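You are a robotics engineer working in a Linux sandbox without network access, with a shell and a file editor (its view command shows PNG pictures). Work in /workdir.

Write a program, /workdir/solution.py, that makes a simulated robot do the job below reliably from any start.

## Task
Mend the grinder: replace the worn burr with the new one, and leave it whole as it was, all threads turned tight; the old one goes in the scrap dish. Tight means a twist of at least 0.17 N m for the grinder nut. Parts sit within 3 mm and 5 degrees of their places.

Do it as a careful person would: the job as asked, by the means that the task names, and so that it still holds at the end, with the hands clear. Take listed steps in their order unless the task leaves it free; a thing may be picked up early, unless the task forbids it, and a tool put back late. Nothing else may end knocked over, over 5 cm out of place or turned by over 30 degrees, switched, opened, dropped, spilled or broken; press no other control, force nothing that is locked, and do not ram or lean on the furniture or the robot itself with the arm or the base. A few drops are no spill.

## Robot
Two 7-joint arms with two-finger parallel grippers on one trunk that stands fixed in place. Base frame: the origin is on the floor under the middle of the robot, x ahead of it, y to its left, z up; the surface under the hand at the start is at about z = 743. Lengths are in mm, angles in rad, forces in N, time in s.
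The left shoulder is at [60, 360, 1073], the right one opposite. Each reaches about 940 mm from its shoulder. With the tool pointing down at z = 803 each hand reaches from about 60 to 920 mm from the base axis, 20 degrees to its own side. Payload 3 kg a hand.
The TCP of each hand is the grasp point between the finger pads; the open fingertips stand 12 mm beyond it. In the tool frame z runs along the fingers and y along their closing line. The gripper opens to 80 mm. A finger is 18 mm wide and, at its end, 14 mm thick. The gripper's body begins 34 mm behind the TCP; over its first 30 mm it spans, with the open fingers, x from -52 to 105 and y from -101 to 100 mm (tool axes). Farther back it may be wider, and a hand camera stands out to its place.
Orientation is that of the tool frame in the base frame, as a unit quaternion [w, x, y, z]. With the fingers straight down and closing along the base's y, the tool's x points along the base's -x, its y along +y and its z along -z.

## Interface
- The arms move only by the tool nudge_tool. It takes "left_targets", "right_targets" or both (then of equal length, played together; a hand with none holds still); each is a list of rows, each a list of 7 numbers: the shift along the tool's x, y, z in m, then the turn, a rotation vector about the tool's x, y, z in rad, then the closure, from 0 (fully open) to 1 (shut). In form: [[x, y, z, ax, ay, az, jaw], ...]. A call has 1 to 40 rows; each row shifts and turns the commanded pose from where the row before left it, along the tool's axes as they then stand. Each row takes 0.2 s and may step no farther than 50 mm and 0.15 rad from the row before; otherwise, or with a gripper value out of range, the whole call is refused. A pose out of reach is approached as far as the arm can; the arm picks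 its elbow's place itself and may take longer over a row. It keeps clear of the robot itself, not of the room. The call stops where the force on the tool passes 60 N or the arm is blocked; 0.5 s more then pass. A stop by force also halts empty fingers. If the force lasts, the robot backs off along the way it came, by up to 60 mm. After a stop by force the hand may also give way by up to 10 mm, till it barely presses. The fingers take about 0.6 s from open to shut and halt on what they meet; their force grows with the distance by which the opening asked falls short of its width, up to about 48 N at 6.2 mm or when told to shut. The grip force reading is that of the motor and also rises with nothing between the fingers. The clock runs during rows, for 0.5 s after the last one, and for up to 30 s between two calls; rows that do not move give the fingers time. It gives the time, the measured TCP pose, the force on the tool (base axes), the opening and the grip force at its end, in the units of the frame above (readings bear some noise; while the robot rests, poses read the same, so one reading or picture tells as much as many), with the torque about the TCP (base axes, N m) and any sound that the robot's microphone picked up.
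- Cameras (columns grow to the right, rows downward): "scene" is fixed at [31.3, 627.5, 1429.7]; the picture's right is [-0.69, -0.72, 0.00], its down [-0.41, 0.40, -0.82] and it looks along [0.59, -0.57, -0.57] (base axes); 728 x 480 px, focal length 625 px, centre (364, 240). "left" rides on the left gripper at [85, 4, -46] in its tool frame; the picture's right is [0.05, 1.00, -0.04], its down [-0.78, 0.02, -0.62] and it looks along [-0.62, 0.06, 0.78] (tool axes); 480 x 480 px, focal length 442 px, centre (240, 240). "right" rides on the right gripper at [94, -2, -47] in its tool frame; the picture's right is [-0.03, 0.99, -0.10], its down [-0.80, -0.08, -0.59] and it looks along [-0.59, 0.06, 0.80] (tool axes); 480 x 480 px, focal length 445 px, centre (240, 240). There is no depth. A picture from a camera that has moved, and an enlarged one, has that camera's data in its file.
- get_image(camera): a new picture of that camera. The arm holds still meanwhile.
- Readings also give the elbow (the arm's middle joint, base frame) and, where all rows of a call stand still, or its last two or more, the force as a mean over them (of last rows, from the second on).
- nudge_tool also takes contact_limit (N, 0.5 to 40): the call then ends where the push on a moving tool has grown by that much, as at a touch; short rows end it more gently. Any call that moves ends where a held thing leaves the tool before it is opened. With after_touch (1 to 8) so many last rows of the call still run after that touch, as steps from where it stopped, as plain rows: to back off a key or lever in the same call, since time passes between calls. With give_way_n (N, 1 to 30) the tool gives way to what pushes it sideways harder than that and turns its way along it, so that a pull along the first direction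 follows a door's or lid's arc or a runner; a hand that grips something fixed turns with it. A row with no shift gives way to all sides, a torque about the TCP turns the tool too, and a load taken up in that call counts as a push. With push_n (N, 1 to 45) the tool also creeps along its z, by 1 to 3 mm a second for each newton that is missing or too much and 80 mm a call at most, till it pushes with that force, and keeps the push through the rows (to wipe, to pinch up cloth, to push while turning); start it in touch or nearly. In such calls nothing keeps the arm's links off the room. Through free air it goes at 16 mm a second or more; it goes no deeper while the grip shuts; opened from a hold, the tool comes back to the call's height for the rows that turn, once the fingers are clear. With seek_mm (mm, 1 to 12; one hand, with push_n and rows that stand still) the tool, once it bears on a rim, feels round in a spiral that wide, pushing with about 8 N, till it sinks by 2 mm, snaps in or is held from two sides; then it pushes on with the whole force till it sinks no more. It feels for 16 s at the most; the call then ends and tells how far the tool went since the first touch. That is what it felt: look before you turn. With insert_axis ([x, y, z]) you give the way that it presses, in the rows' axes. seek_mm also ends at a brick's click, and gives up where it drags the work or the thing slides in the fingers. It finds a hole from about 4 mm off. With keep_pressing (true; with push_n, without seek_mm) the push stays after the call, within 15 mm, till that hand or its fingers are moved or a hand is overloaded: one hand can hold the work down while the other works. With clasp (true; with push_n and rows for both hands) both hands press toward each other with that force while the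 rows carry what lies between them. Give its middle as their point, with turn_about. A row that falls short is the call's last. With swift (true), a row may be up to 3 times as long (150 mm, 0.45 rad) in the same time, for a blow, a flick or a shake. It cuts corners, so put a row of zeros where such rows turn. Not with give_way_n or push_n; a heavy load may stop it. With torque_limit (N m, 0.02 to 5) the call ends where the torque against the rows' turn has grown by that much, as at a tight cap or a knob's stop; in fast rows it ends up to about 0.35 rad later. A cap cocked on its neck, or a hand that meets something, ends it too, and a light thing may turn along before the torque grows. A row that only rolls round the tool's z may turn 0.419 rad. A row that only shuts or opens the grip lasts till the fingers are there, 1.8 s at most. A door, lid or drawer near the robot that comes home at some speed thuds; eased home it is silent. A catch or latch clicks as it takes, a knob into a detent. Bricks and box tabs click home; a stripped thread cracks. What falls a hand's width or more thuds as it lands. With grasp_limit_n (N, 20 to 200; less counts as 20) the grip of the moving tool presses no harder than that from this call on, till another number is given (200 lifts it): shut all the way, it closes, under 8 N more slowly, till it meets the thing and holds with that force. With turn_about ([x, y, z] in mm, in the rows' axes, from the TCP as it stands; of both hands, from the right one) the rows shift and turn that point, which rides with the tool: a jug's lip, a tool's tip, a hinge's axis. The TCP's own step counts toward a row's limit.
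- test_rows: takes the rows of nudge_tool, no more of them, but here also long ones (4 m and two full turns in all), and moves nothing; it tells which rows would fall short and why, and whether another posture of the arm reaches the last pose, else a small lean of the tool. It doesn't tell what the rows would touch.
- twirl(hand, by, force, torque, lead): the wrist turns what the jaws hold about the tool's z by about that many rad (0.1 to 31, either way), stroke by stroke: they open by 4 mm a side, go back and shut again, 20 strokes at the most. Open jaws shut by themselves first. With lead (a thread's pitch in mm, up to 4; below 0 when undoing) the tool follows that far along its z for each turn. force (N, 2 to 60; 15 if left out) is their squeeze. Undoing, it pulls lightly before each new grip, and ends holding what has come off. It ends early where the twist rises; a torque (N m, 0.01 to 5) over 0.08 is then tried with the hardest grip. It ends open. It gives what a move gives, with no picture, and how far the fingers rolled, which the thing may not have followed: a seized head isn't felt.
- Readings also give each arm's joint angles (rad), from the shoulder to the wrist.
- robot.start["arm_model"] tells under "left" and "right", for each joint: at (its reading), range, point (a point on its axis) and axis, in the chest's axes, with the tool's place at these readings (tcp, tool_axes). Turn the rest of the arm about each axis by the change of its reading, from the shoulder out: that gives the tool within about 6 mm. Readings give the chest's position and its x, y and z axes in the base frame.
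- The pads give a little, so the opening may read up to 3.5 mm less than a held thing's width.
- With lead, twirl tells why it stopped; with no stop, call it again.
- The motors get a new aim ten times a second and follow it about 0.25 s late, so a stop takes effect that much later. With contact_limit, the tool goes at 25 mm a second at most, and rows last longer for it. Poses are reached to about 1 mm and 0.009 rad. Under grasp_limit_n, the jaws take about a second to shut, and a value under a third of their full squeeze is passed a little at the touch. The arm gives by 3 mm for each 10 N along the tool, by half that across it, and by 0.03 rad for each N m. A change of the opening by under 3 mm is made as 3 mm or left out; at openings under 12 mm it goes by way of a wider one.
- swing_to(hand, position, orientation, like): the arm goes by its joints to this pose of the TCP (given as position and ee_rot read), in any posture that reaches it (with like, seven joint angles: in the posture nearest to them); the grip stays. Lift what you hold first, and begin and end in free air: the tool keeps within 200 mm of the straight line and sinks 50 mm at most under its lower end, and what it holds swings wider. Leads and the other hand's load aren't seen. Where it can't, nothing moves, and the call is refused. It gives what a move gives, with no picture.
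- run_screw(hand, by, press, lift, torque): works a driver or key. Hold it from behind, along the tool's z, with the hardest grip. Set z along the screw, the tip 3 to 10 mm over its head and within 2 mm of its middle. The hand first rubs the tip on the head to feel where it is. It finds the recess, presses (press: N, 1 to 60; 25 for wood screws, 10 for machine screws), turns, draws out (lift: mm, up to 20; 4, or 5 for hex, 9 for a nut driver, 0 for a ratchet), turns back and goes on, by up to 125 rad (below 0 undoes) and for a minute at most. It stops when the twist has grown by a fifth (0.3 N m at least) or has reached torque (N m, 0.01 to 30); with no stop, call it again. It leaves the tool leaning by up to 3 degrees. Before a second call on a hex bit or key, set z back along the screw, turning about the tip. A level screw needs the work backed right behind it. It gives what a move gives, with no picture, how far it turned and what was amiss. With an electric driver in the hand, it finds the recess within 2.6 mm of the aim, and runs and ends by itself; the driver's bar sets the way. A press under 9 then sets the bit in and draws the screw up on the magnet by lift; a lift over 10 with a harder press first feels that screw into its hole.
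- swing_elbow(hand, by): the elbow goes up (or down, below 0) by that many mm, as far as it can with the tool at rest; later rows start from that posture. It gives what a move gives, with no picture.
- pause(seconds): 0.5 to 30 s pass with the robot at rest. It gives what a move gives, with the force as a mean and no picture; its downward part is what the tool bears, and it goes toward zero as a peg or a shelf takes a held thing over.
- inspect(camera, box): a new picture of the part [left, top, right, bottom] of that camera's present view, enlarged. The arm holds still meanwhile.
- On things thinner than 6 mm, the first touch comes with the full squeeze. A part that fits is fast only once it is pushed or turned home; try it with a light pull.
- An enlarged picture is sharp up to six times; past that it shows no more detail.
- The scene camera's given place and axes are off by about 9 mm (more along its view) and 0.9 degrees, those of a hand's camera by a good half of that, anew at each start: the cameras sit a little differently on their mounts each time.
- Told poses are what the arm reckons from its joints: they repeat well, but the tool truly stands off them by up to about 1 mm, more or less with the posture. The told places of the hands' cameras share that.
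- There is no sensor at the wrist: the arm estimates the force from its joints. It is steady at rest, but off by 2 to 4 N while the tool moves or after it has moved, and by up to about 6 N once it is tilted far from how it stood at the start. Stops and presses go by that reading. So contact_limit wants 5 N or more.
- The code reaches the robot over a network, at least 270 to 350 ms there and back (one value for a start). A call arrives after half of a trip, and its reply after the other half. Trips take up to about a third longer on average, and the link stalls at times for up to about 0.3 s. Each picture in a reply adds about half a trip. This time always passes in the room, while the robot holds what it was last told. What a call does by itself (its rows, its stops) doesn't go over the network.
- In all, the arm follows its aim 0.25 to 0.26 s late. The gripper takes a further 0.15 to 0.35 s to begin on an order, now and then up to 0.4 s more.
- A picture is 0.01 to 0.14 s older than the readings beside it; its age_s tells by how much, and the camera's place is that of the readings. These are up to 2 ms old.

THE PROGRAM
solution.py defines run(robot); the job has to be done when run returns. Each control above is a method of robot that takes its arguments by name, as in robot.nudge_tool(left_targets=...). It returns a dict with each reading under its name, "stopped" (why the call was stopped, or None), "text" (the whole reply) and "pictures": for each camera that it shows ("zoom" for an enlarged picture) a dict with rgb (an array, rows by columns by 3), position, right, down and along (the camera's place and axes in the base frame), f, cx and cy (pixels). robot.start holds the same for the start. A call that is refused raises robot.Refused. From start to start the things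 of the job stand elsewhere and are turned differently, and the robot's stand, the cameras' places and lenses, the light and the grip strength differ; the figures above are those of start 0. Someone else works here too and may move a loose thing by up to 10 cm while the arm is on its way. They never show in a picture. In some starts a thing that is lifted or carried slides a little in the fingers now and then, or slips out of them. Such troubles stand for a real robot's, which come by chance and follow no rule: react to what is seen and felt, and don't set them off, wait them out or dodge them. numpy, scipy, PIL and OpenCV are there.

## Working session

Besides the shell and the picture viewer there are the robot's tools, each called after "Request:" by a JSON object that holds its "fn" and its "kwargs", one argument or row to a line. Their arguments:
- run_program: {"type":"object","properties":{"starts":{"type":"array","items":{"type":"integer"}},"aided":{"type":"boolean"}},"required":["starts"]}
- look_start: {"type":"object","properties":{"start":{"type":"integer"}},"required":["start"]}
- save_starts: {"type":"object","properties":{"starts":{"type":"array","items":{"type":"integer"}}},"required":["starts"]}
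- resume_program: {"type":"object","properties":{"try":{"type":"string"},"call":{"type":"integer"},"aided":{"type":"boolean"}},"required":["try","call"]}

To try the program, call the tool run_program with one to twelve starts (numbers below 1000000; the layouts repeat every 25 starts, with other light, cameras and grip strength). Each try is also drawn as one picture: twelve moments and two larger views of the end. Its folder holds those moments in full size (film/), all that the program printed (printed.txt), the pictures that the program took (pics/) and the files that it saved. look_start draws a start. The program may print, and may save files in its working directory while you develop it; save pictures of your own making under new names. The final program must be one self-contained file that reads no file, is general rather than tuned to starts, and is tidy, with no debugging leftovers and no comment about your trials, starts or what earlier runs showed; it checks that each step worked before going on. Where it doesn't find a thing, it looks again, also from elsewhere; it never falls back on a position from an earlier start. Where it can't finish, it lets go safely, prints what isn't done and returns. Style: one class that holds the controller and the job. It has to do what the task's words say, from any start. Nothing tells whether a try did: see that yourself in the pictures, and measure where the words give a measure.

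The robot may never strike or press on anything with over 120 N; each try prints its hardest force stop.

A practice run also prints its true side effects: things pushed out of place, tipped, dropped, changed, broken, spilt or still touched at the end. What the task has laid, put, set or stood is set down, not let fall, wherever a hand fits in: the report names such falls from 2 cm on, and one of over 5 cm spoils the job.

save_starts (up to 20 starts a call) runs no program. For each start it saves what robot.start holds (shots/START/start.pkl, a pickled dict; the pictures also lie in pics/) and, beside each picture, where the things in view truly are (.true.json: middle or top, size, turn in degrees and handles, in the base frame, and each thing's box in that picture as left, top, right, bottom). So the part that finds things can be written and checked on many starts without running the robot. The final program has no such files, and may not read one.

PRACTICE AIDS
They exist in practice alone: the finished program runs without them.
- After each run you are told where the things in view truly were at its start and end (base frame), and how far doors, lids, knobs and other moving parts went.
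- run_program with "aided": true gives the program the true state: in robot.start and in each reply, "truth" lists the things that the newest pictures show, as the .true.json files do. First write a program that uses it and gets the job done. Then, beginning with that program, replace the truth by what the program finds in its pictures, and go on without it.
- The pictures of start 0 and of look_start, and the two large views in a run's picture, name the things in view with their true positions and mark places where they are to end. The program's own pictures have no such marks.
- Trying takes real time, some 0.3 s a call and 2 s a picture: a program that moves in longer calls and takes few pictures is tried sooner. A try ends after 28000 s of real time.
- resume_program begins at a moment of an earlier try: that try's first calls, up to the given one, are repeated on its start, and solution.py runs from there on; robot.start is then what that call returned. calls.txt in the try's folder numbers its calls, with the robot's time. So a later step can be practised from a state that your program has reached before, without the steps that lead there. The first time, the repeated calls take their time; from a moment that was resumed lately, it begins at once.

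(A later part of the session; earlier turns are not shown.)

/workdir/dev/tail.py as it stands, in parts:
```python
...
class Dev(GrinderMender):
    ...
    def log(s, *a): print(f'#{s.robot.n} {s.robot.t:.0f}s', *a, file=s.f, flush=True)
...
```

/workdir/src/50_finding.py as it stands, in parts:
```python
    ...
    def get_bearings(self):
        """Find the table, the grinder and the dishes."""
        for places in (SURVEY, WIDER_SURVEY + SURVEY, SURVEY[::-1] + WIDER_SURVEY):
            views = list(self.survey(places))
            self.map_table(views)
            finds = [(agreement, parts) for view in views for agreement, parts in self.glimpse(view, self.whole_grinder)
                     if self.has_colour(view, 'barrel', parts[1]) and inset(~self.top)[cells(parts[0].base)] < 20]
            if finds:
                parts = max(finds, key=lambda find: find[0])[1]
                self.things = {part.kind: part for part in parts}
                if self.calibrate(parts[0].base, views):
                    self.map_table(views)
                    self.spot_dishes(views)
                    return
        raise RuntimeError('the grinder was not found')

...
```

```bash
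cd /workdir && cp -r src data/src_v1 && cat > dev/lg.py <<'EOF'
import sys,re
# lg.py run [from to] [-v]: log digest
a=[x for x in sys.argv[1:] if x[0]!='-']; lo,hi=(int(a[1]),int(a[2])) if len(a)>1 else (0,1e9)
for l in open(f'/workdir/runs/{a[0]}/log.txt'):
    m=re.match(r'#(\d+)',l)
    if m and not lo<=int(m[1])<=hi: continue
    if ' . ' in l and '-v' not in sys.argv and 'STOP' not in l and 'heard' not in l: continue
    if 'spot_dishes' in l: continue
    l=re.sub(r'(?<=\d)\.0\b','',re.sub(r'\[ +','[',re.sub(r' +',' ',l.rstrip())))
    if '-j' not in sys.argv: l=re.sub(r' J \[.*?\]','',l)
    print(l.replace('stopped in ','').replace('the force on the tool changed by as much as was asked','force').replace('grinder ','').replace(' (right hand)','')[:210])
EOF
python dev/lg.py 023_start0 0 45 -v
```

```text
#1 2s . mend>go l 5 [420.6 419.9 388.9] [-180 90] e [0.6 -0.1 -0.1] F [-1.2 -1.8 1.3] Tz -0.13 op 80.1
#3 6s . travel>go r 7 [635.3 -360.5 392.9] [183 70] e [-0 0.4 0.2] F [-0.6 -0.5 -1.6] Tz 0.1 op 80.1
#6 9s . travel>go r 6 [435.4 -356.9 397.6] [185 60] e [-0 0.6 -0.5] F [0.7 0.4 -1] Tz 0.26 op 80.1
#9 13s . travel>go r 11 [452.3 23.6 397.6] [227 60] e [-0.3 0.2 -0.6] F [0.6 -1.3 -0.6] Tz 0.02 op 80.1
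#12 17s . travel>go r 5 [601.5 -53.5 374.9] [212 80] e [-0.3 0.7 -0.3] F [-0.4 -0.4 -0.2] Tz 0.13 op 80.1
#15 22s . travel>go r 7 [344.4 -23.3 315.7] [232 90] e [-0.9 0.4 -0.5] F [1.8 -0.5 -0.1] Tz 0.09 op 80.1
#18 29s . travel>go r 24 [405.1 90.2 230.6] [397 90] e [-0.1 -0.1 -0.4] F [-0.4 -0.2 1.5] Tz 0.09 op 80.1
#21 34s . travel>go r 17 [409.9 56.1 230.8] [282 90] e [0.7 -0.6 -0.1] F [0 0.3 0.2] Tz 0.05 op 80.1
#24 39s . travel>go r 17 [377.5 66.8 231.6] [167 90] e [0.5 -0.4 0.6] F [0.6 -0.9 -0.3] Tz 0.17 op 80.1
#27 44s . travel>go r 14 [438.7 -63.9 161.4] [112 8] e [0.6 -0.3 0.5] F [2.2 5 -0.9] Tz 0.83 op 80.1
#28 44s calibrate -> True
#28 44s == lay_aside nut
#29 44s spot True 0.69 foot [401.4 62.4 821.4] tilt 0 err [0.4 1.4 0.4] truetilt 0 | worn burr [401.4 62.4 772.5] tilt 0
#29 44s find nut -> nut [401.2 62.3 899.7] tilt 0 err [0.2 0.3 0.7] truetilt 0
#31 48s . travel>go r 5 [430 -32.8 263.3] [111 40] e [0.6 -0 -0] F [2.7 1.8 -0.9] Tz 0.53 op 80.1
#32 48s spot True 0.75 foot [401.3 62.3 821.4] tilt 0 err [0.3 1.3 0.4] truetilt 0 | worn burr [401.3 62.3 772.5] tilt 0
#34 55s . travel>go l 18 [421.5 149.9 79.1] [-103 3] e [-0.4 0.3 0] F [-2.6 -2.6 1.7] Tz -0.09 op 80.1
#35 55s spot True 0.77 foot [401.2 62.4 821.4] tilt 0 err [0.2 1.4 0.4] truetilt 0 | worn burr [401.2 62.4 772.5] tilt 0
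#36 57s . steady>go l 4 [412.2 109.8 77.3] [-103 3] e [-0.6 -0.5 0.2] F [-1.9 -1.2 1.2] Tz -0.03 op 80.1
#37 60s . steady>creep l 10 [401.8 62.2 75] [-103 3] e [0.3 0.4 0.6] F [-1.3 -1.7 0.8] Tz -0.09 op 80.1
#38 62s . steady>grip l 1 [401.4 61.8 75.1] [-103 3] e [-0.1 0 0.7] F [-1.5 -1.7 0.8] Tz -0.11 op 51.2
#39 63s . unscrew>steady l 2 [401.4 61.8 75] [-103 3] e [-0 0.1 3.6] F [-3 -0.1 11.8] Tz -0.09 op 51.2
#40 64s . unscrew>steady l 2 [401.5 61.6 74.9] [-103 3] e [0.1 -0.1 6.5] F [-4.6 1.6 21.8] Tz -0.02 op 51.2
#41 65s . unscrew>steady l 1 [401.6 61.5 74.7] [-103 3] e [0.2 -0.2 7.2] F [-5.2 2.1 24.2] Tz 0.04 op 51.2
#41 65s steady ->
#43 70s . travel>go r 17 [400.3 62.6 240.3] [217 90] e [-0.9 0.2 0.2] F [1.5 -0.1 -0.1] Tz 0.05 op 35.1
#44 70s spot True 0.65 foot [401.7 62.4 821.4] tilt 0 err [0.7 1.4 0.4] truetilt 0 | worn burr [401.7 62.4 772.5] tilt 0
#45 72s . close_on>go r 4 [401.3 62.1 198.9] [217 90] e [-0.4 0.1 0] F [0.8 -0.4 -0.4] Tz 0.16 op 35.1
```

```bash
cd /workdir && python dev/lg.py 023_start0 46 400 | grep -v "find \|find_stack" | cut -c1-175
```

```text
#74 196s TRUE nut [401, 61, 908] tilt 0 yaw -73
#75 198s TRUE nut [401, 61, 912] tilt 1 yaw -74
#75 198s unscrew ->
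#76 199s TRUE nut [401, 61, 936] tilt 0 yaw -74
#78 204s TRUE nut [609, -40, 777] tilt 1 yaw -150
#79 206s TRUE nut [610, -40, 750] tilt 0 yaw -150
#81 210s set_down ->
#82 211s TRUE barrel [401, 62, 810] tilt 0 yaw -146
#83 213s TRUE foot [406, 59, 821] tilt 0 yaw -143
#83 213s TRUE barrel [408, 59, 810] tilt 0 yaw -142
#83 213s TRUE head [407, 59, 870] tilt 0 yaw -143
#86 220s lay_aside nut -> False
#86 220s == lay_aside nut
#87 220s spot True 0.78 nut [610.7 -38.8 750.1] tilt 0 err [0.7 1.2 0.1] truetilt 0
#87 220s lay_aside nut -> True
#87 220s == lay_aside head
#90 224s spot True 0.63 foot [407.1 60.5 821.4] tilt 0 err [1.1 1.5 0.4] truetilt 0 | worn burr [407.1 60.5 772.5] tilt 0
#93 226s spot True 0.76 foot [406.8 60.5 821.4] tilt 0 err [0.8 1.5 0.4] truetilt 0 | worn burr [406.8 60.5 772.5] tilt 0
#96 233s pick head -> True
#97 236s TRUE head [406, 59, 948] tilt 0 yaw -143
#99 240s TRUE head [490, -161, 791] tilt 1 yaw -159
#100 242s TRUE head [490, -160, 764] tilt 0 yaw -159
#102 246s set_down ->
#102 246s lay_aside head -> False
#102 246s == lay_aside head
#103 246s spot True 0.86 head [490.5 -159.8 763.3] tilt 0 err [0.5 0.2 0.3] truetilt 0
#103 246s lay_aside head -> True
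#103 246s == lay_aside barrel
#106 250s spot True 0.7 foot [406.9 60.5 821.4] tilt 0 err [0.9 1.5 0.4] truetilt 0 | worn burr [406.9 60.5 772.5] tilt 0
#109 256s spot True 0.8 foot [406.8 60 821.4] tilt 0 err [0.8 1 0.4] truetilt 0 | worn burr [406.8 60 772.5] tilt 0
#112 262s pick barrel -> True
#113 266s TRUE barrel [408, 59, 975] tilt 0 yaw -142
#115 272s TRUE barrel [581, -310, 817] tilt 0 yaw -177
#116 274s TRUE barrel [581, -309, 789] tilt 0 yaw -177
#116 274s . set_down>creep r 6 [581.2 -309.6 53.8] [76 10] e [0 0 0] F [1.4 2.8 0.6] Tz 0.41 op 50.4 STOP row 6: force; the
#118 278s set_down ->
#118 278s lay_aside barrel -> False
#118 278s == lay_aside barrel
#119 278s spot True 0.82 barrel [581.5 -308.9 789.3] tilt 0 err [0.5 0.1 0.3] truetilt 0
#119 278s lay_aside barrel -> True
#119 278s == scrap worn burr
#125 286s spot True 0.67 foot [406.2 59.9 821.4] tilt 0 err [0.2 0.9 0.4] truetilt 0 | worn burr [406.7 60 773.1] tilt 0 err [-0.3 1 1.1] truetilt 0
#128 290s spot True 0.73 foot [406.4 59.7 821.4] tilt 0 err [0.4 0.7 0.4] truetilt 0 | worn burr [407.7 59.5 773.1] tilt 0 err [0.7 0.5 1.1] truetilt 0
#131 296s pick worn burr -> True
#132 300s TRUE worn burr [408, 59, 936] tilt 0 yaw -143
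#134 305s TRUE worn burr [548, 133, 793] tilt 16 yaw 159
#135 307s TRUE worn burr [548, 132, 764] tilt 16 yaw 158
#136 308s TRUE worn burr [549, 131, 756] tilt 0 yaw 157
#137 310s set_down ->
#137 310s scrap worn burr -> False
#137 310s == scrap worn burr
#143 316s spot True 0.77 worn burr [548.9 132.2 755.9] tilt 0 err [-0.1 1.2 -0.1] truetilt 0
#143 316s scrap worn burr -> True
#143 316s == put_on new burr
#146 320s spot True 0.7 foot [406.2 60.3 821.4] tilt 0 err [0.2 1.3 0.4] truetilt 0
#155 336s confirm new burr -> new burr [389.9 204.9 756.2] tilt 1 err [-0.1 0.9 0.2] truetilt 0
#155 336s hunt new burr ->
#158 344s spot True 0.84 new burr [390 204.7 756.2] tilt 1 err [-0 0.7 0.2] truetilt 0
#161 350s pick new burr -> True
#163 354s TRUE burr [407, 59, 937] tilt 0 yaw -85
#164 357s TRUE burr [405, 61, 884] tilt 0 yaw -86
#165 361s TRUE burr [405, 59, 812] tilt 16 yaw -86
#166 364s TRUE burr [406, 58, 776] tilt 16 yaw -86
#166 364s . feel_down>creep r 8 [408.5 54.7 49.2] [110 22] e [0 0 0] F [2.5 4 0.4] Tz 0.81 op 36.4 STOP row 8: force; the
#167 365s TRUE burr [406, 59, 772] tilt 0 yaw -86
#168 367s slide_on ->
#168 367s put_on new burr -> False
#168 367s == put_on new burr
#169 367s spot True 0.73 foot [406.3 61 821.4] tilt 0 err [0.3 1 0.4] truetilt 0 | new burr [406.5 60.2 772.2] tilt 0 err [0.5 1.2 0.2] truetilt 0
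#169 367s put_on new burr -> True
#169 367s == put_on barrel
#170 367s spot True 0.73 foot [406.3 61.1 821.4] tilt 0 err [0.3 1.1 0.4] truetilt 0 | new burr [406.5 60.1 772.2] tilt 0 err [0.5 1.1 0.2] truetilt 0
#173 371s spot True 0.82 barrel [581.6 -308.4 789.3] tilt 0 err [0.6 0.6 0.3] truetilt 0
#176 376s spot True 0.83 barrel [581.5 -309.2 789.3] tilt 0 err [0.5 -0.2 0.3] truetilt 0
#179 384s pick barrel -> True
#181 389s TRUE barrel [407, 60, 975] tilt 0 yaw -132
#182 392s TRUE barrel [406, 60, 922] tilt 0 yaw -132
#183 396s TRUE barrel [406, 61, 850] tilt 0 yaw -132
#184 399s TRUE barrel [407, 61, 810] tilt 0 yaw -132
#184 399s . feel_down>creep r 9 [407.3 61 74.6] [111 10] e [0 0 0] F [2.2 4.6 1.8] Tz 0.78 op 51.7 STOP row 9: force; the
#186 402s slide_on ->
#186 402s put_on barrel -> False
#186 402s == put_on barrel
#187 402s spot True 0.75 foot [405.9 60.9 821.4] tilt 0 err [-0.1 0.9 0.4] truetilt 0 | barrel [406.1 60.7 809.4] tilt 0 err [0.1 0.7 -0.6] truetilt 0
#187 402s put_on barrel -> True
#187 402s == put_on head
#188 402s spot True 0.77 foot [405.9 61 821.4] tilt 0 err [-0.1 1 0.4] truetilt 0 | barrel [406 60.8 809.4] tilt 0 err [-0 0.8 -0.6] truetilt 0
#191 407s spot True 0.72 head [490.2 -158.6 763.3] tilt 0 err [0.2 1.4 0.3] truetilt 0
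#194 411s spot True 0.88 head [490.7 -159.9 763.3] tilt 0 err [0.7 0.1 0.3] truetilt 0
#197 418s pick head -> True
#199 422s TRUE head [405, 60, 949] tilt 0 yaw -134
#200 422s spot True 0.73 foot [406.5 61 821.4] tilt 0 err [0.5 1 0.4] truetilt 0 | barrel [406.7 60.8 809.4] tilt 0 err [0.7 0.8 -0.6] truetilt 0
#201 426s TRUE head [406, 61, 896] tilt 0 yaw -134
#202 428s TRUE head [406, 61, 870] tilt 0 yaw -134
#202 428s . feel_down>creep r 6 [406.2 61.4 129.8] [230 90] e [0 0 0] F [-1.8 -0.3 -0.1] Tz 0.21 op 55.9 STOP row 6: force; the
#204 432s slide_on ->
#204 432s put_on head -> False
#204 432s == put_on head
#205 432s spot True 0.75 foot [406.1 61.1 821.4] tilt 0 err [0.1 1.1 0.4] truetilt 0 | head [406.2 61.3 869.9] tilt 0 err [0.2 0.3 -0.1] truetilt 0
#205 432s put_on head -> True
#205 432s == put_on nut
#206 432s spot True 0.75 foot [406.1 61.2 821.4] tilt 0 err [0.1 1.2 0.4] truetilt 0 | head [406.1 61.4 869.8] tilt 0 err [0.1 0.4 -0.2] truetilt 0
#209 436s spot True 0.77 nut [610.6 -38.7 750.1] tilt 0 err [0.6 1.3 0.1] truetilt 0
#212 441s spot True 0.69 foot [406.4 61.1 821.4] tilt 0 err [0.4 1.1 0.4] truetilt 0 | head [406.5 61 869.8] tilt 0 err [0.5 -0 -0.2] truetilt 0
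#215 447s spot True 0.68 foot [406.4 61 821.4] tilt 0 err [0.4 1 0.4] truetilt 0 | head [406.7 60.5 869.8] tilt 0 err [0.7 -0.5 -0.2] truetilt 0
#220 456s steady ->
#223 461s spot True 0.82 nut [610.7 -39 750.1] tilt 0 err [0.7 1 0.1] truetilt 0
#226 467s pick nut -> True
#228 471s TRUE nut [406, 61, 936] tilt 0 yaw -63
#229 471s spot True 0.71 foot [406.6 61 821.4] tilt 0 err [0.6 1 0.4] truetilt 0 | head [406.9 60.8 869.8] tilt 0 err [0.9 0.8 -0.2] truetilt 0
#230 473s TRUE nut [407, 60, 927] tilt 0 yaw -63
#231 476s TRUE nut [406, 60, 905] tilt 0 yaw -63
#231 476s . screw_on>creep r 9 [406.4 60.6 170.3] [297 90] e [0 0 0] F [-0.7 -1.1 1.5] Tz 0.04 op 21.6 STOP row 9: force; the
#296 645s . screw_on>tighten r 5 [406.7 61.1 163.8] [249 90] e [0 0 0] F [1 1.3 0.3] Tz -0.18 op 21.8 STOP row 4: the torque grew by the amount asked; the commanded pose is
#298 649s . screw_on>tighten r 5 [406.3 61.5 163.7] [294 90] e [0 0 0] F [-0.8 0.7 0.6] Tz -0.12 op 22.4 STOP row 2: the torque grew by the amount asked; the commanded pose is
#300 654s . screw_on>tighten r 5 [406.2 61.7 163.5] [277 90] e [0 0 0] F [0.7 0.2 -0.9] Tz -0.14 op 21.6 STOP row 3: the torque grew by the amount asked; the commanded pose is
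#302 657s screw_on ->
#303 658s TRUE foot [406, 61, 826] tilt 0 yaw -153
#303 658s TRUE burr [405, 60, 777] tilt 0 yaw -93
#303 658s TRUE barrel [406, 60, 814] tilt 0 yaw -131
#303 658s TRUE head [405, 61, 875] tilt 0 yaw -135
#303 658s TRUE nut [406, 61, 903] tilt 0 yaw 172
#304 660s TRUE foot [419, 58, 823] tilt 4 yaw -153
#304 660s TRUE burr [423, 56, 774] tilt 4 yaw -94
#304 660s TRUE barrel [420, 56, 811] tilt 4 yaw -131
#304 660s TRUE head [416, 57, 871] tilt 4 yaw -135
#304 660s TRUE nut [414, 58, 900] tilt 4 yaw 172
#305 663s TRUE foot [426, 79, 821] tilt 0 yaw -114
#305 663s TRUE burr [426, 79, 772] tilt 0 yaw -54
#305 663s TRUE barrel [426, 78, 809] tilt 0 yaw -92
#305 663s TRUE head [426, 78, 870] tilt 0 yaw -96
#305 663s TRUE nut [426, 79, 898] tilt 0 yaw -149
#307 667s put_on nut -> False
#307 667s == put_on nut
#308 667s spot True 0.75 foot [426.2 79.9 821.4] tilt 0 err [0.2 0.9 0.4] truetilt 0 | nut [425.9 80 898.2] tilt 0 err [-0.1 1 0.2] truetilt 0
#308 667s put_on nut -> True
#308 667s END scale 0.9805318869617029 table 742.6076179695111 eye [2.2 -6.3 3] real 1243.2291979789734
```

```bash
cd /workdir; ls; ls runs | tail -8; wc -l src/*; cat src/00_head.py src/10_init.py src/20_motion.py
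```

```text
__pycache__
data
dev
pics
runs
shots
solution.py
src
start0
020_start13
020_start17
020_start6
022_start0
023_start0
023_start13
023_start14
023_start6
  159 src/00_head.py
   24 src/10_init.py
   85 src/20_motion.py
  171 src/30_vision.py
  133 src/40_room.py
  244 src/50_finding.py
  199 src/60_handling.py
  127 src/70_nut.py
  105 src/80_job.py
    3 src/99_run.py
 1250 total
"""Mend the grinder: take it apart, swap the worn burr for the new one, and put it together again.

The right hand looks and handles the parts; the left one steadies the grinder while the nut is turned.
Lengths are in mm. A pose of a hand is [x, y, z, heading, dip]: its closing line is always level,
the heading is the compass direction of its camera side, and the dip is how steeply its fingers point down.
"""
from types import SimpleNamespace

import cv2
import numpy as np
from scipy import ndimage
from scipy.spatial.transform import Rotation

DEG = np.pi / 180
UP = np.array([0., 0., 1.])
SIDE = {'left': -1, 'right': 1}
ROW_TIME = 0.2
FULL_OPENING = 80
ROUGH_TABLE_HEIGHT = 741
LEFT_REST = np.array([420, 420, 1130, -np.pi, np.pi / 2])

# All parts are round. Their sections at nominal size: radius, height, and whether the corner shows as a line.
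SECTIONS = {
    'foot': [(0, 0, 0), (33, 0, 1), (33, 18.8, 1), (30.8, 21, 1), (12, 21, 0), (6, 40, 0), (3.1, 42, 0),
             (3.1, 159.7, 1), (2, 160.8, 1), (0, 160.8, 0)],
    'burr': [(13.2, 0, 1), (19.5, 0, 1), (19.5, 17.2, 1), (18, 18.9, 0), (13.5, 18.9, 1)],
    'barrel': [(21, 0, 1), (28.5, 0, 1), (29.7, 1.2, 0), (29.6, 29, 0), (28.3, 37, 0), (26.3, 43, 0),
               (24.9, 49, 0), (24.1, 54, 0), (24.1, 58, 0), (26, 65, 0), (28.6, 73, 0), (29.5, 81, 0),
               (30, 93.1, 1), (27.9, 95.3, 1), (17, 95.3, 1), (15.3, 93.7, 1), (15.3, 20, 0), (21, 20, 0)],
    'head': [(3.9, 0, 1), (14, 0, 1), (14, 7, 0), (26.2, 7, 1), (27.7, 12, 0), (28.4, 17, 0), (28.8, 22, 0),
             (28.9, 28, 0), (27.9, 31.5, 0), (26.6, 34.5, 0), (24.5, 37.3, 0), (21.6, 39.6, 0), (17, 41.2, 0),
             (12, 42, 0), (3.9, 42.3, 1)],
    'nut': [(0, 10, 0), (3.5, 10, 0), (3.5, 0, 1), (11.8, 0, 1), (11.8, 12.5, 1), (8.8, 15.3, 1), (0, 15.3, 0)],
}
# Height of each part's underside in the whole grinder, and of the grasp point over that underside.
SEAT = {'foot': 0, 'burr': 21, 'barrel': 21, 'head': 109, 'nut': 151.8}
GRASP = {'burr': 13, 'barrel': 55, 'head': 24, 'nut': 15}
# The dips at which the hand fits beside or over the shaft, and those for work on the table.
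SHAFT_DIP = {'burr': 22 * DEG, 'barrel': 10 * DEG, 'head': 90 * DEG, 'nut': 90 * DEG}
BURR_DIPS = np.array([26, 32, 38, 44, 50]) * DEG
ALL_DIPS = np.array([6, 12, 22, 27, 32, 38, 46, 60, 75, 90, 100, 110, 120]) * DEG
# Bounds on how much redder than green, and greener than blue, a part is than the table (as logarithms).
TINTS = {'barrel': (0.13, 0.9), 'head': (0.13, 0.9), 'worn burr': (0.04, 0.5), 'new burr': (-0.13, 0.13),
         'nut': (-0.13, 0.13)}
PITCH = 1.08
STROKE = 1.4
TIGHT = 0.25
BACK_OFF = 75
SURVEY = [(700, -330), (430, -330), (430, 40), (700, 40)]
WIDER_SURVEY = [(560, 180), (560, -150), (560, -620)]
DISH_FLOOR, DISH_RIM = 4, 12

# The map of the room, seen from above: x runs down its rows and y along its columns.
CELL = 2
MAP_CORNER = np.array([100, -1000])
MAP = np.stack(np.mgrid[:550, :800], -1) * CELL + MAP_CORNER


def rotation(vector):
    return Rotation.from_rotvec(vector).as_matrix()


def unit(vectors):
    return vectors / np.maximum(np.linalg.norm(vectors, axis=-1, keepdims=True), 1e-9)


def compass(angle):
    return np.stack([np.cos(angle), np.sin(angle), np.zeros_like(angle)], -1)


def frame_around(axis):
    """Three square axes, as columns, of which the last is the given one."""
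    side = unit(np.cross(np.eye(3)[np.argmin(np.abs(axis))], axis))
    return np.stack([side, np.cross(axis, side), axis], 1)


def tool_axes(heading, dip):
    c, s = np.cos(heading), np.sin(heading)
    return np.array([[c * np.sin(dip), s, c * np.cos(dip)],
                     [s * np.sin(dip), -c, s * np.cos(dip)],
                     [np.cos(dip), 0., -np.sin(dip)]])


def pose(point, heading, dip=90 * DEG):
    return np.array([*point, heading, dip], float)


def shifted(hand_pose, shift):
    return hand_pose + np.r_[shift, 0, 0]


def backed(hand_pose, distance=BACK_OFF):
    return shifted(hand_pose, -distance * tool_axes(*hand_pose[3:])[:, 2])


def box(low, high, spacing):
    """Points all over the faces of a box."""
    points = np.stack(np.meshgrid(*[np.linspace(a, b, int((b - a) / spacing) + 2) for a, b in zip(low, high)]), -1)
    return points[((points == low) | (points == high)).any(-1)]


FINGER = np.r_[box((-9, 0, -10), (9, 14, 12), 4), box((-10, 6, -34), (10, 24, -14), 6)]
PALM = np.r_[box((-16, -101, -65), (16, 101, -35), 7), box((-28, -101, -125), (28, 101, -70), 10),
             box((-52, -17, -90), (-28, 17, -50), 7), box((25, -6, -112), (95, 6, -85), 10),
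             box((-13, -13, -13), (13, 13, 13), 7) @ rotation([0, 34 * DEG, 0]) + (103, 0, -69),
             box((-48, -70, -170), (70, 70, -125), 12), box((-50, -50, -290), (50, 50, -175), 12),
             box((0, -120, -260), (130, 120, -160), 14)]


def hand_points(hand_pose, opening):
    finger = FINGER + (0, opening / 2, 0)
    return hand_pose[:3] + np.r_[finger, finger * (1, -1, 1), PALM] @ tool_axes(*hand_pose[3:]).T


def cells(points):
    index = np.clip((points[..., :2] - MAP_CORNER) / CELL + 0.5, 0, np.array(MAP.shape[:2]) - 1).astype(int)
    return index[..., 0], index[..., 1]


def square(radius, step):
    return np.mgrid[-radius:radius + 1:step, -radius:radius + 1:step, :1].reshape(3, -1).T.astype(float)


def inset(mask):
    """How far each cell of the map lies inside a mask."""
    return CELL * cv2.distanceTransform(mask.astype(np.uint8), cv2.DIST_L2, 5)


def largest(mask):
    patches, count = ndimage.label(mask)
    return patches == 1 + np.bincount(patches.ravel())[1:].argmax() if count else mask


def lathe(section):
    """What is needed to draw a round part: rings at its corners, slices of its walls, and its depth field."""
    section = np.array(section, float)
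    corners = section[:, :2]
    walls = np.roll(corners, -1, 0) - corners
    normals = unit(walls[:, ::-1] * [1, -1])
    rings, slices = [], []
    for i, (radius, height, sharp) in enumerate(section):
        for angle in np.linspace(0, 2 * np.pi, int(np.ceil(2.5 * radius)), endpoint=False):
            rings.append([radius, height, angle, sharp, *normals[i - 1], *normals[i]])
        count = int(np.ceil(np.linalg.norm(walls[i]) / 2))
        slices += [[*(corners[i] + walls[i] * (k + 0.5) / count), *normals[i]] for k in range(count)]
    rings, slices = np.array(rings), np.array(slices)
    skin = np.concatenate([compass(np.linspace(0, 2 * np.pi, int(3.5 * radius) + 2)) * radius + UP * height
                           for radius, height in slices[:, :2]])
    solid = np.zeros((int(4 * corners[:, 1].max()) + 80, 400), np.uint8)
    for side in (1, -1):
        cv2.fillPoly(solid, [np.round((corners * [side, 1] + [50, 10]) * 64).astype(np.int32)], 1, shift=4)
    field = (cv2.distanceTransform(1 - solid, cv2.DIST_L2, 5) - cv2.distanceTransform(solid, cv2.DIST_L2, 5)) / 4
    return SimpleNamespace(rings=rings, slices=slices, skin=skin, field=field[:, 200:],
                           radius=corners[:, 0].max(), height=corners[:, 1].max())


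SHAPES = {kind: lathe(section) for kind, section in SECTIONS.items()}


class GrinderMender:
    """The controller and the job. LookupError means that a step missed and is worth another try;
    RuntimeError means that the job cannot go on."""

    def __init__(self, robot):
        self.robot = robot
        self.state = robot.start
        self.opening = {hand: min(FULL_OPENING, self.state[hand + '_opening']) for hand in ('left', 'right')}
        self.aim = {hand: self.measured(hand) for hand in self.opening}
        picture = robot.start['pictures']['right']
        at, axes = self.measured('right')
        self.mount = (axes.T @ (picture['position'] - at),
                      axes.T @ np.array([picture['right'], picture['down'], picture['along']]).T)
        self.eye_at, self.eye_axes = self.mount
        self.scale = 1.
        self.table = ROUGH_TABLE_HEIGHT
        self.table_tint = np.zeros(2)
        self.top = np.ones(MAP.shape[:2], bool)
        self.ground = np.zeros(MAP.shape[:2], np.float32)
        self.things, self.dishes = {}, {}
        self.lost = {}
        self.held = None
        self.steadying = None

    # ---------------------------------------------------------------- moving the hands

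    def measured(self, hand):
        w, x, y, z = self.state[hand + '_ee_rot']
        return np.array(self.state[hand + '_position'], float), Rotation.from_quat([x, y, z, w]).as_matrix()

    def from_shoulder(self, hand, point):
        """The compass direction and level distance of a point from a hand's shoulder."""
        offset = np.asarray(point)[..., :2] - self.robot.start['arm_model'][hand]['point'][0][:2]
        return np.arctan2(offset[..., 1], offset[..., 0]), np.linalg.norm(offset, axis=-1)

    def here(self, hand='right'):
        """The pose that a hand was last sent to; the heading counts how far the wrist is wound."""
        at, axes = self.aim[hand]
        joints = self.state[hand + '_joint angles']
        wound = self.from_shoulder(hand, at)[0] + SIDE[hand] * (np.pi - joints[6] - 0.8 * joints[4])
        heading = np.arctan2(axes[0, 1], -axes[1, 1])
        heading += 2 * np.pi * np.round((wound - heading) / (2 * np.pi))
        return pose(at, heading, np.arctan2(-axes[2, 2], axes[2, 0]))

    def jaw(self, hand):
        return float(1 - self.opening[hand] / FULL_OPENING)

    def rows(self, hand, path, step, turn):
        """Rows that lead a hand through the poses of a path, rounded as the robot takes them."""
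        (at, axes), last, rows = self.aim[hand], self.here(hand), []
        for goal in path:
            change = goal - last
            count = int(np.ceil(max(np.linalg.norm(change[:3]) / step, np.hypot(*change[3:]) / turn, 1)))
            for between in np.linspace(last, goal, count + 1)[1:]:
                shift = np.round(axes.T @ (between[:3] - at), 1)
                spin = Rotation.from_matrix(axes.T @ tool_axes(*between[3:])).as_rotvec()
                spin = np.round(spin / max(1, np.linalg.norm(spin) / (1.1 * turn)), 4)
                rows.append([*(shift / 1000).tolist(), *spin.tolist(), self.jaw(hand)])
                at, axes = at + axes @ shift, axes @ rotation(spin)
            last = goal
        return rows

    def nudge(self, hand, rows, **options):
        """Play rows and keep track of where they aim. Tells whether the hand was stopped."""
        self.state = self.robot.nudge_tool(**{hand + '_targets': rows}, **options)
        self.opening[hand] = FULL_OPENING * (1 - rows[-1][6])
        at, axes = self.aim[hand]
        for row in rows:
            at, axes = at + 1000 * axes @ row[:3], axes @ rotation(row[3:6])
        stopped = self.state['stopped']
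        short = not stopped and 'out of reach' in self.state['text']
        self.aim[hand] = self.measured(hand) if stopped or short else (at, axes)
        if self.held and hand == 'right':
            self.check_hold()
        if short and np.linalg.norm(self.aim[hand][0] - at) + 100 * np.abs(self.aim[hand][1] - axes).max() > 4:
            raise LookupError(f'the {hand} arm fell short')
        return bool(stopped)

    def go(self, *path, hand='right', speed=200):
        """Move through free air."""
        rows = self.rows(hand, path, speed * ROW_TIME, 0.13)
        for first in range(0, len(rows), 40):
            if self.nudge(hand, rows[first:first + 40]):
                raise LookupError(f"the {hand} arm was stopped: {self.state['stopped']}")
        (at, axes), (true_at, true_axes) = self.aim[hand], self.measured(hand)
        share = 0.4 if np.linalg.norm(true_at - at) < 1.5 else 1
        self.aim[hand] = (at + share * (true_at - at),
                          axes @ rotation(share * Rotation.from_matrix(axes.T @ true_axes).as_rotvec()))

    def creep(self, *path, hand='right', limit=9, speed=25):
        """Move slowly till something is felt. Gives the distance that is left."""
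        rows = self.rows(hand, path, speed * ROW_TIME, 0.05)
        for first in range(0, len(rows), 40):
            if self.nudge(hand, rows[first:first + 40], contact_limit=limit):
                break
        return np.linalg.norm(self.measured(hand)[0] - path[-1][:3])

    def grip(self, opening, hand='right', **options):
        self.opening[hand] = min(opening, FULL_OPENING)
        self.nudge(hand, [[0.] * 6 + [self.jaw(hand)]], **options)
        return self.state[hand + '_opening']

    def in_reach(self, path, hand='right'):
        try:
            reply = self.robot.test_rows(**{hand + '_targets': self.rows(hand, path, 1000, 0.45)})
        except self.robot.Refused:
            return False
        return 'fall short' not in reply['text']
```

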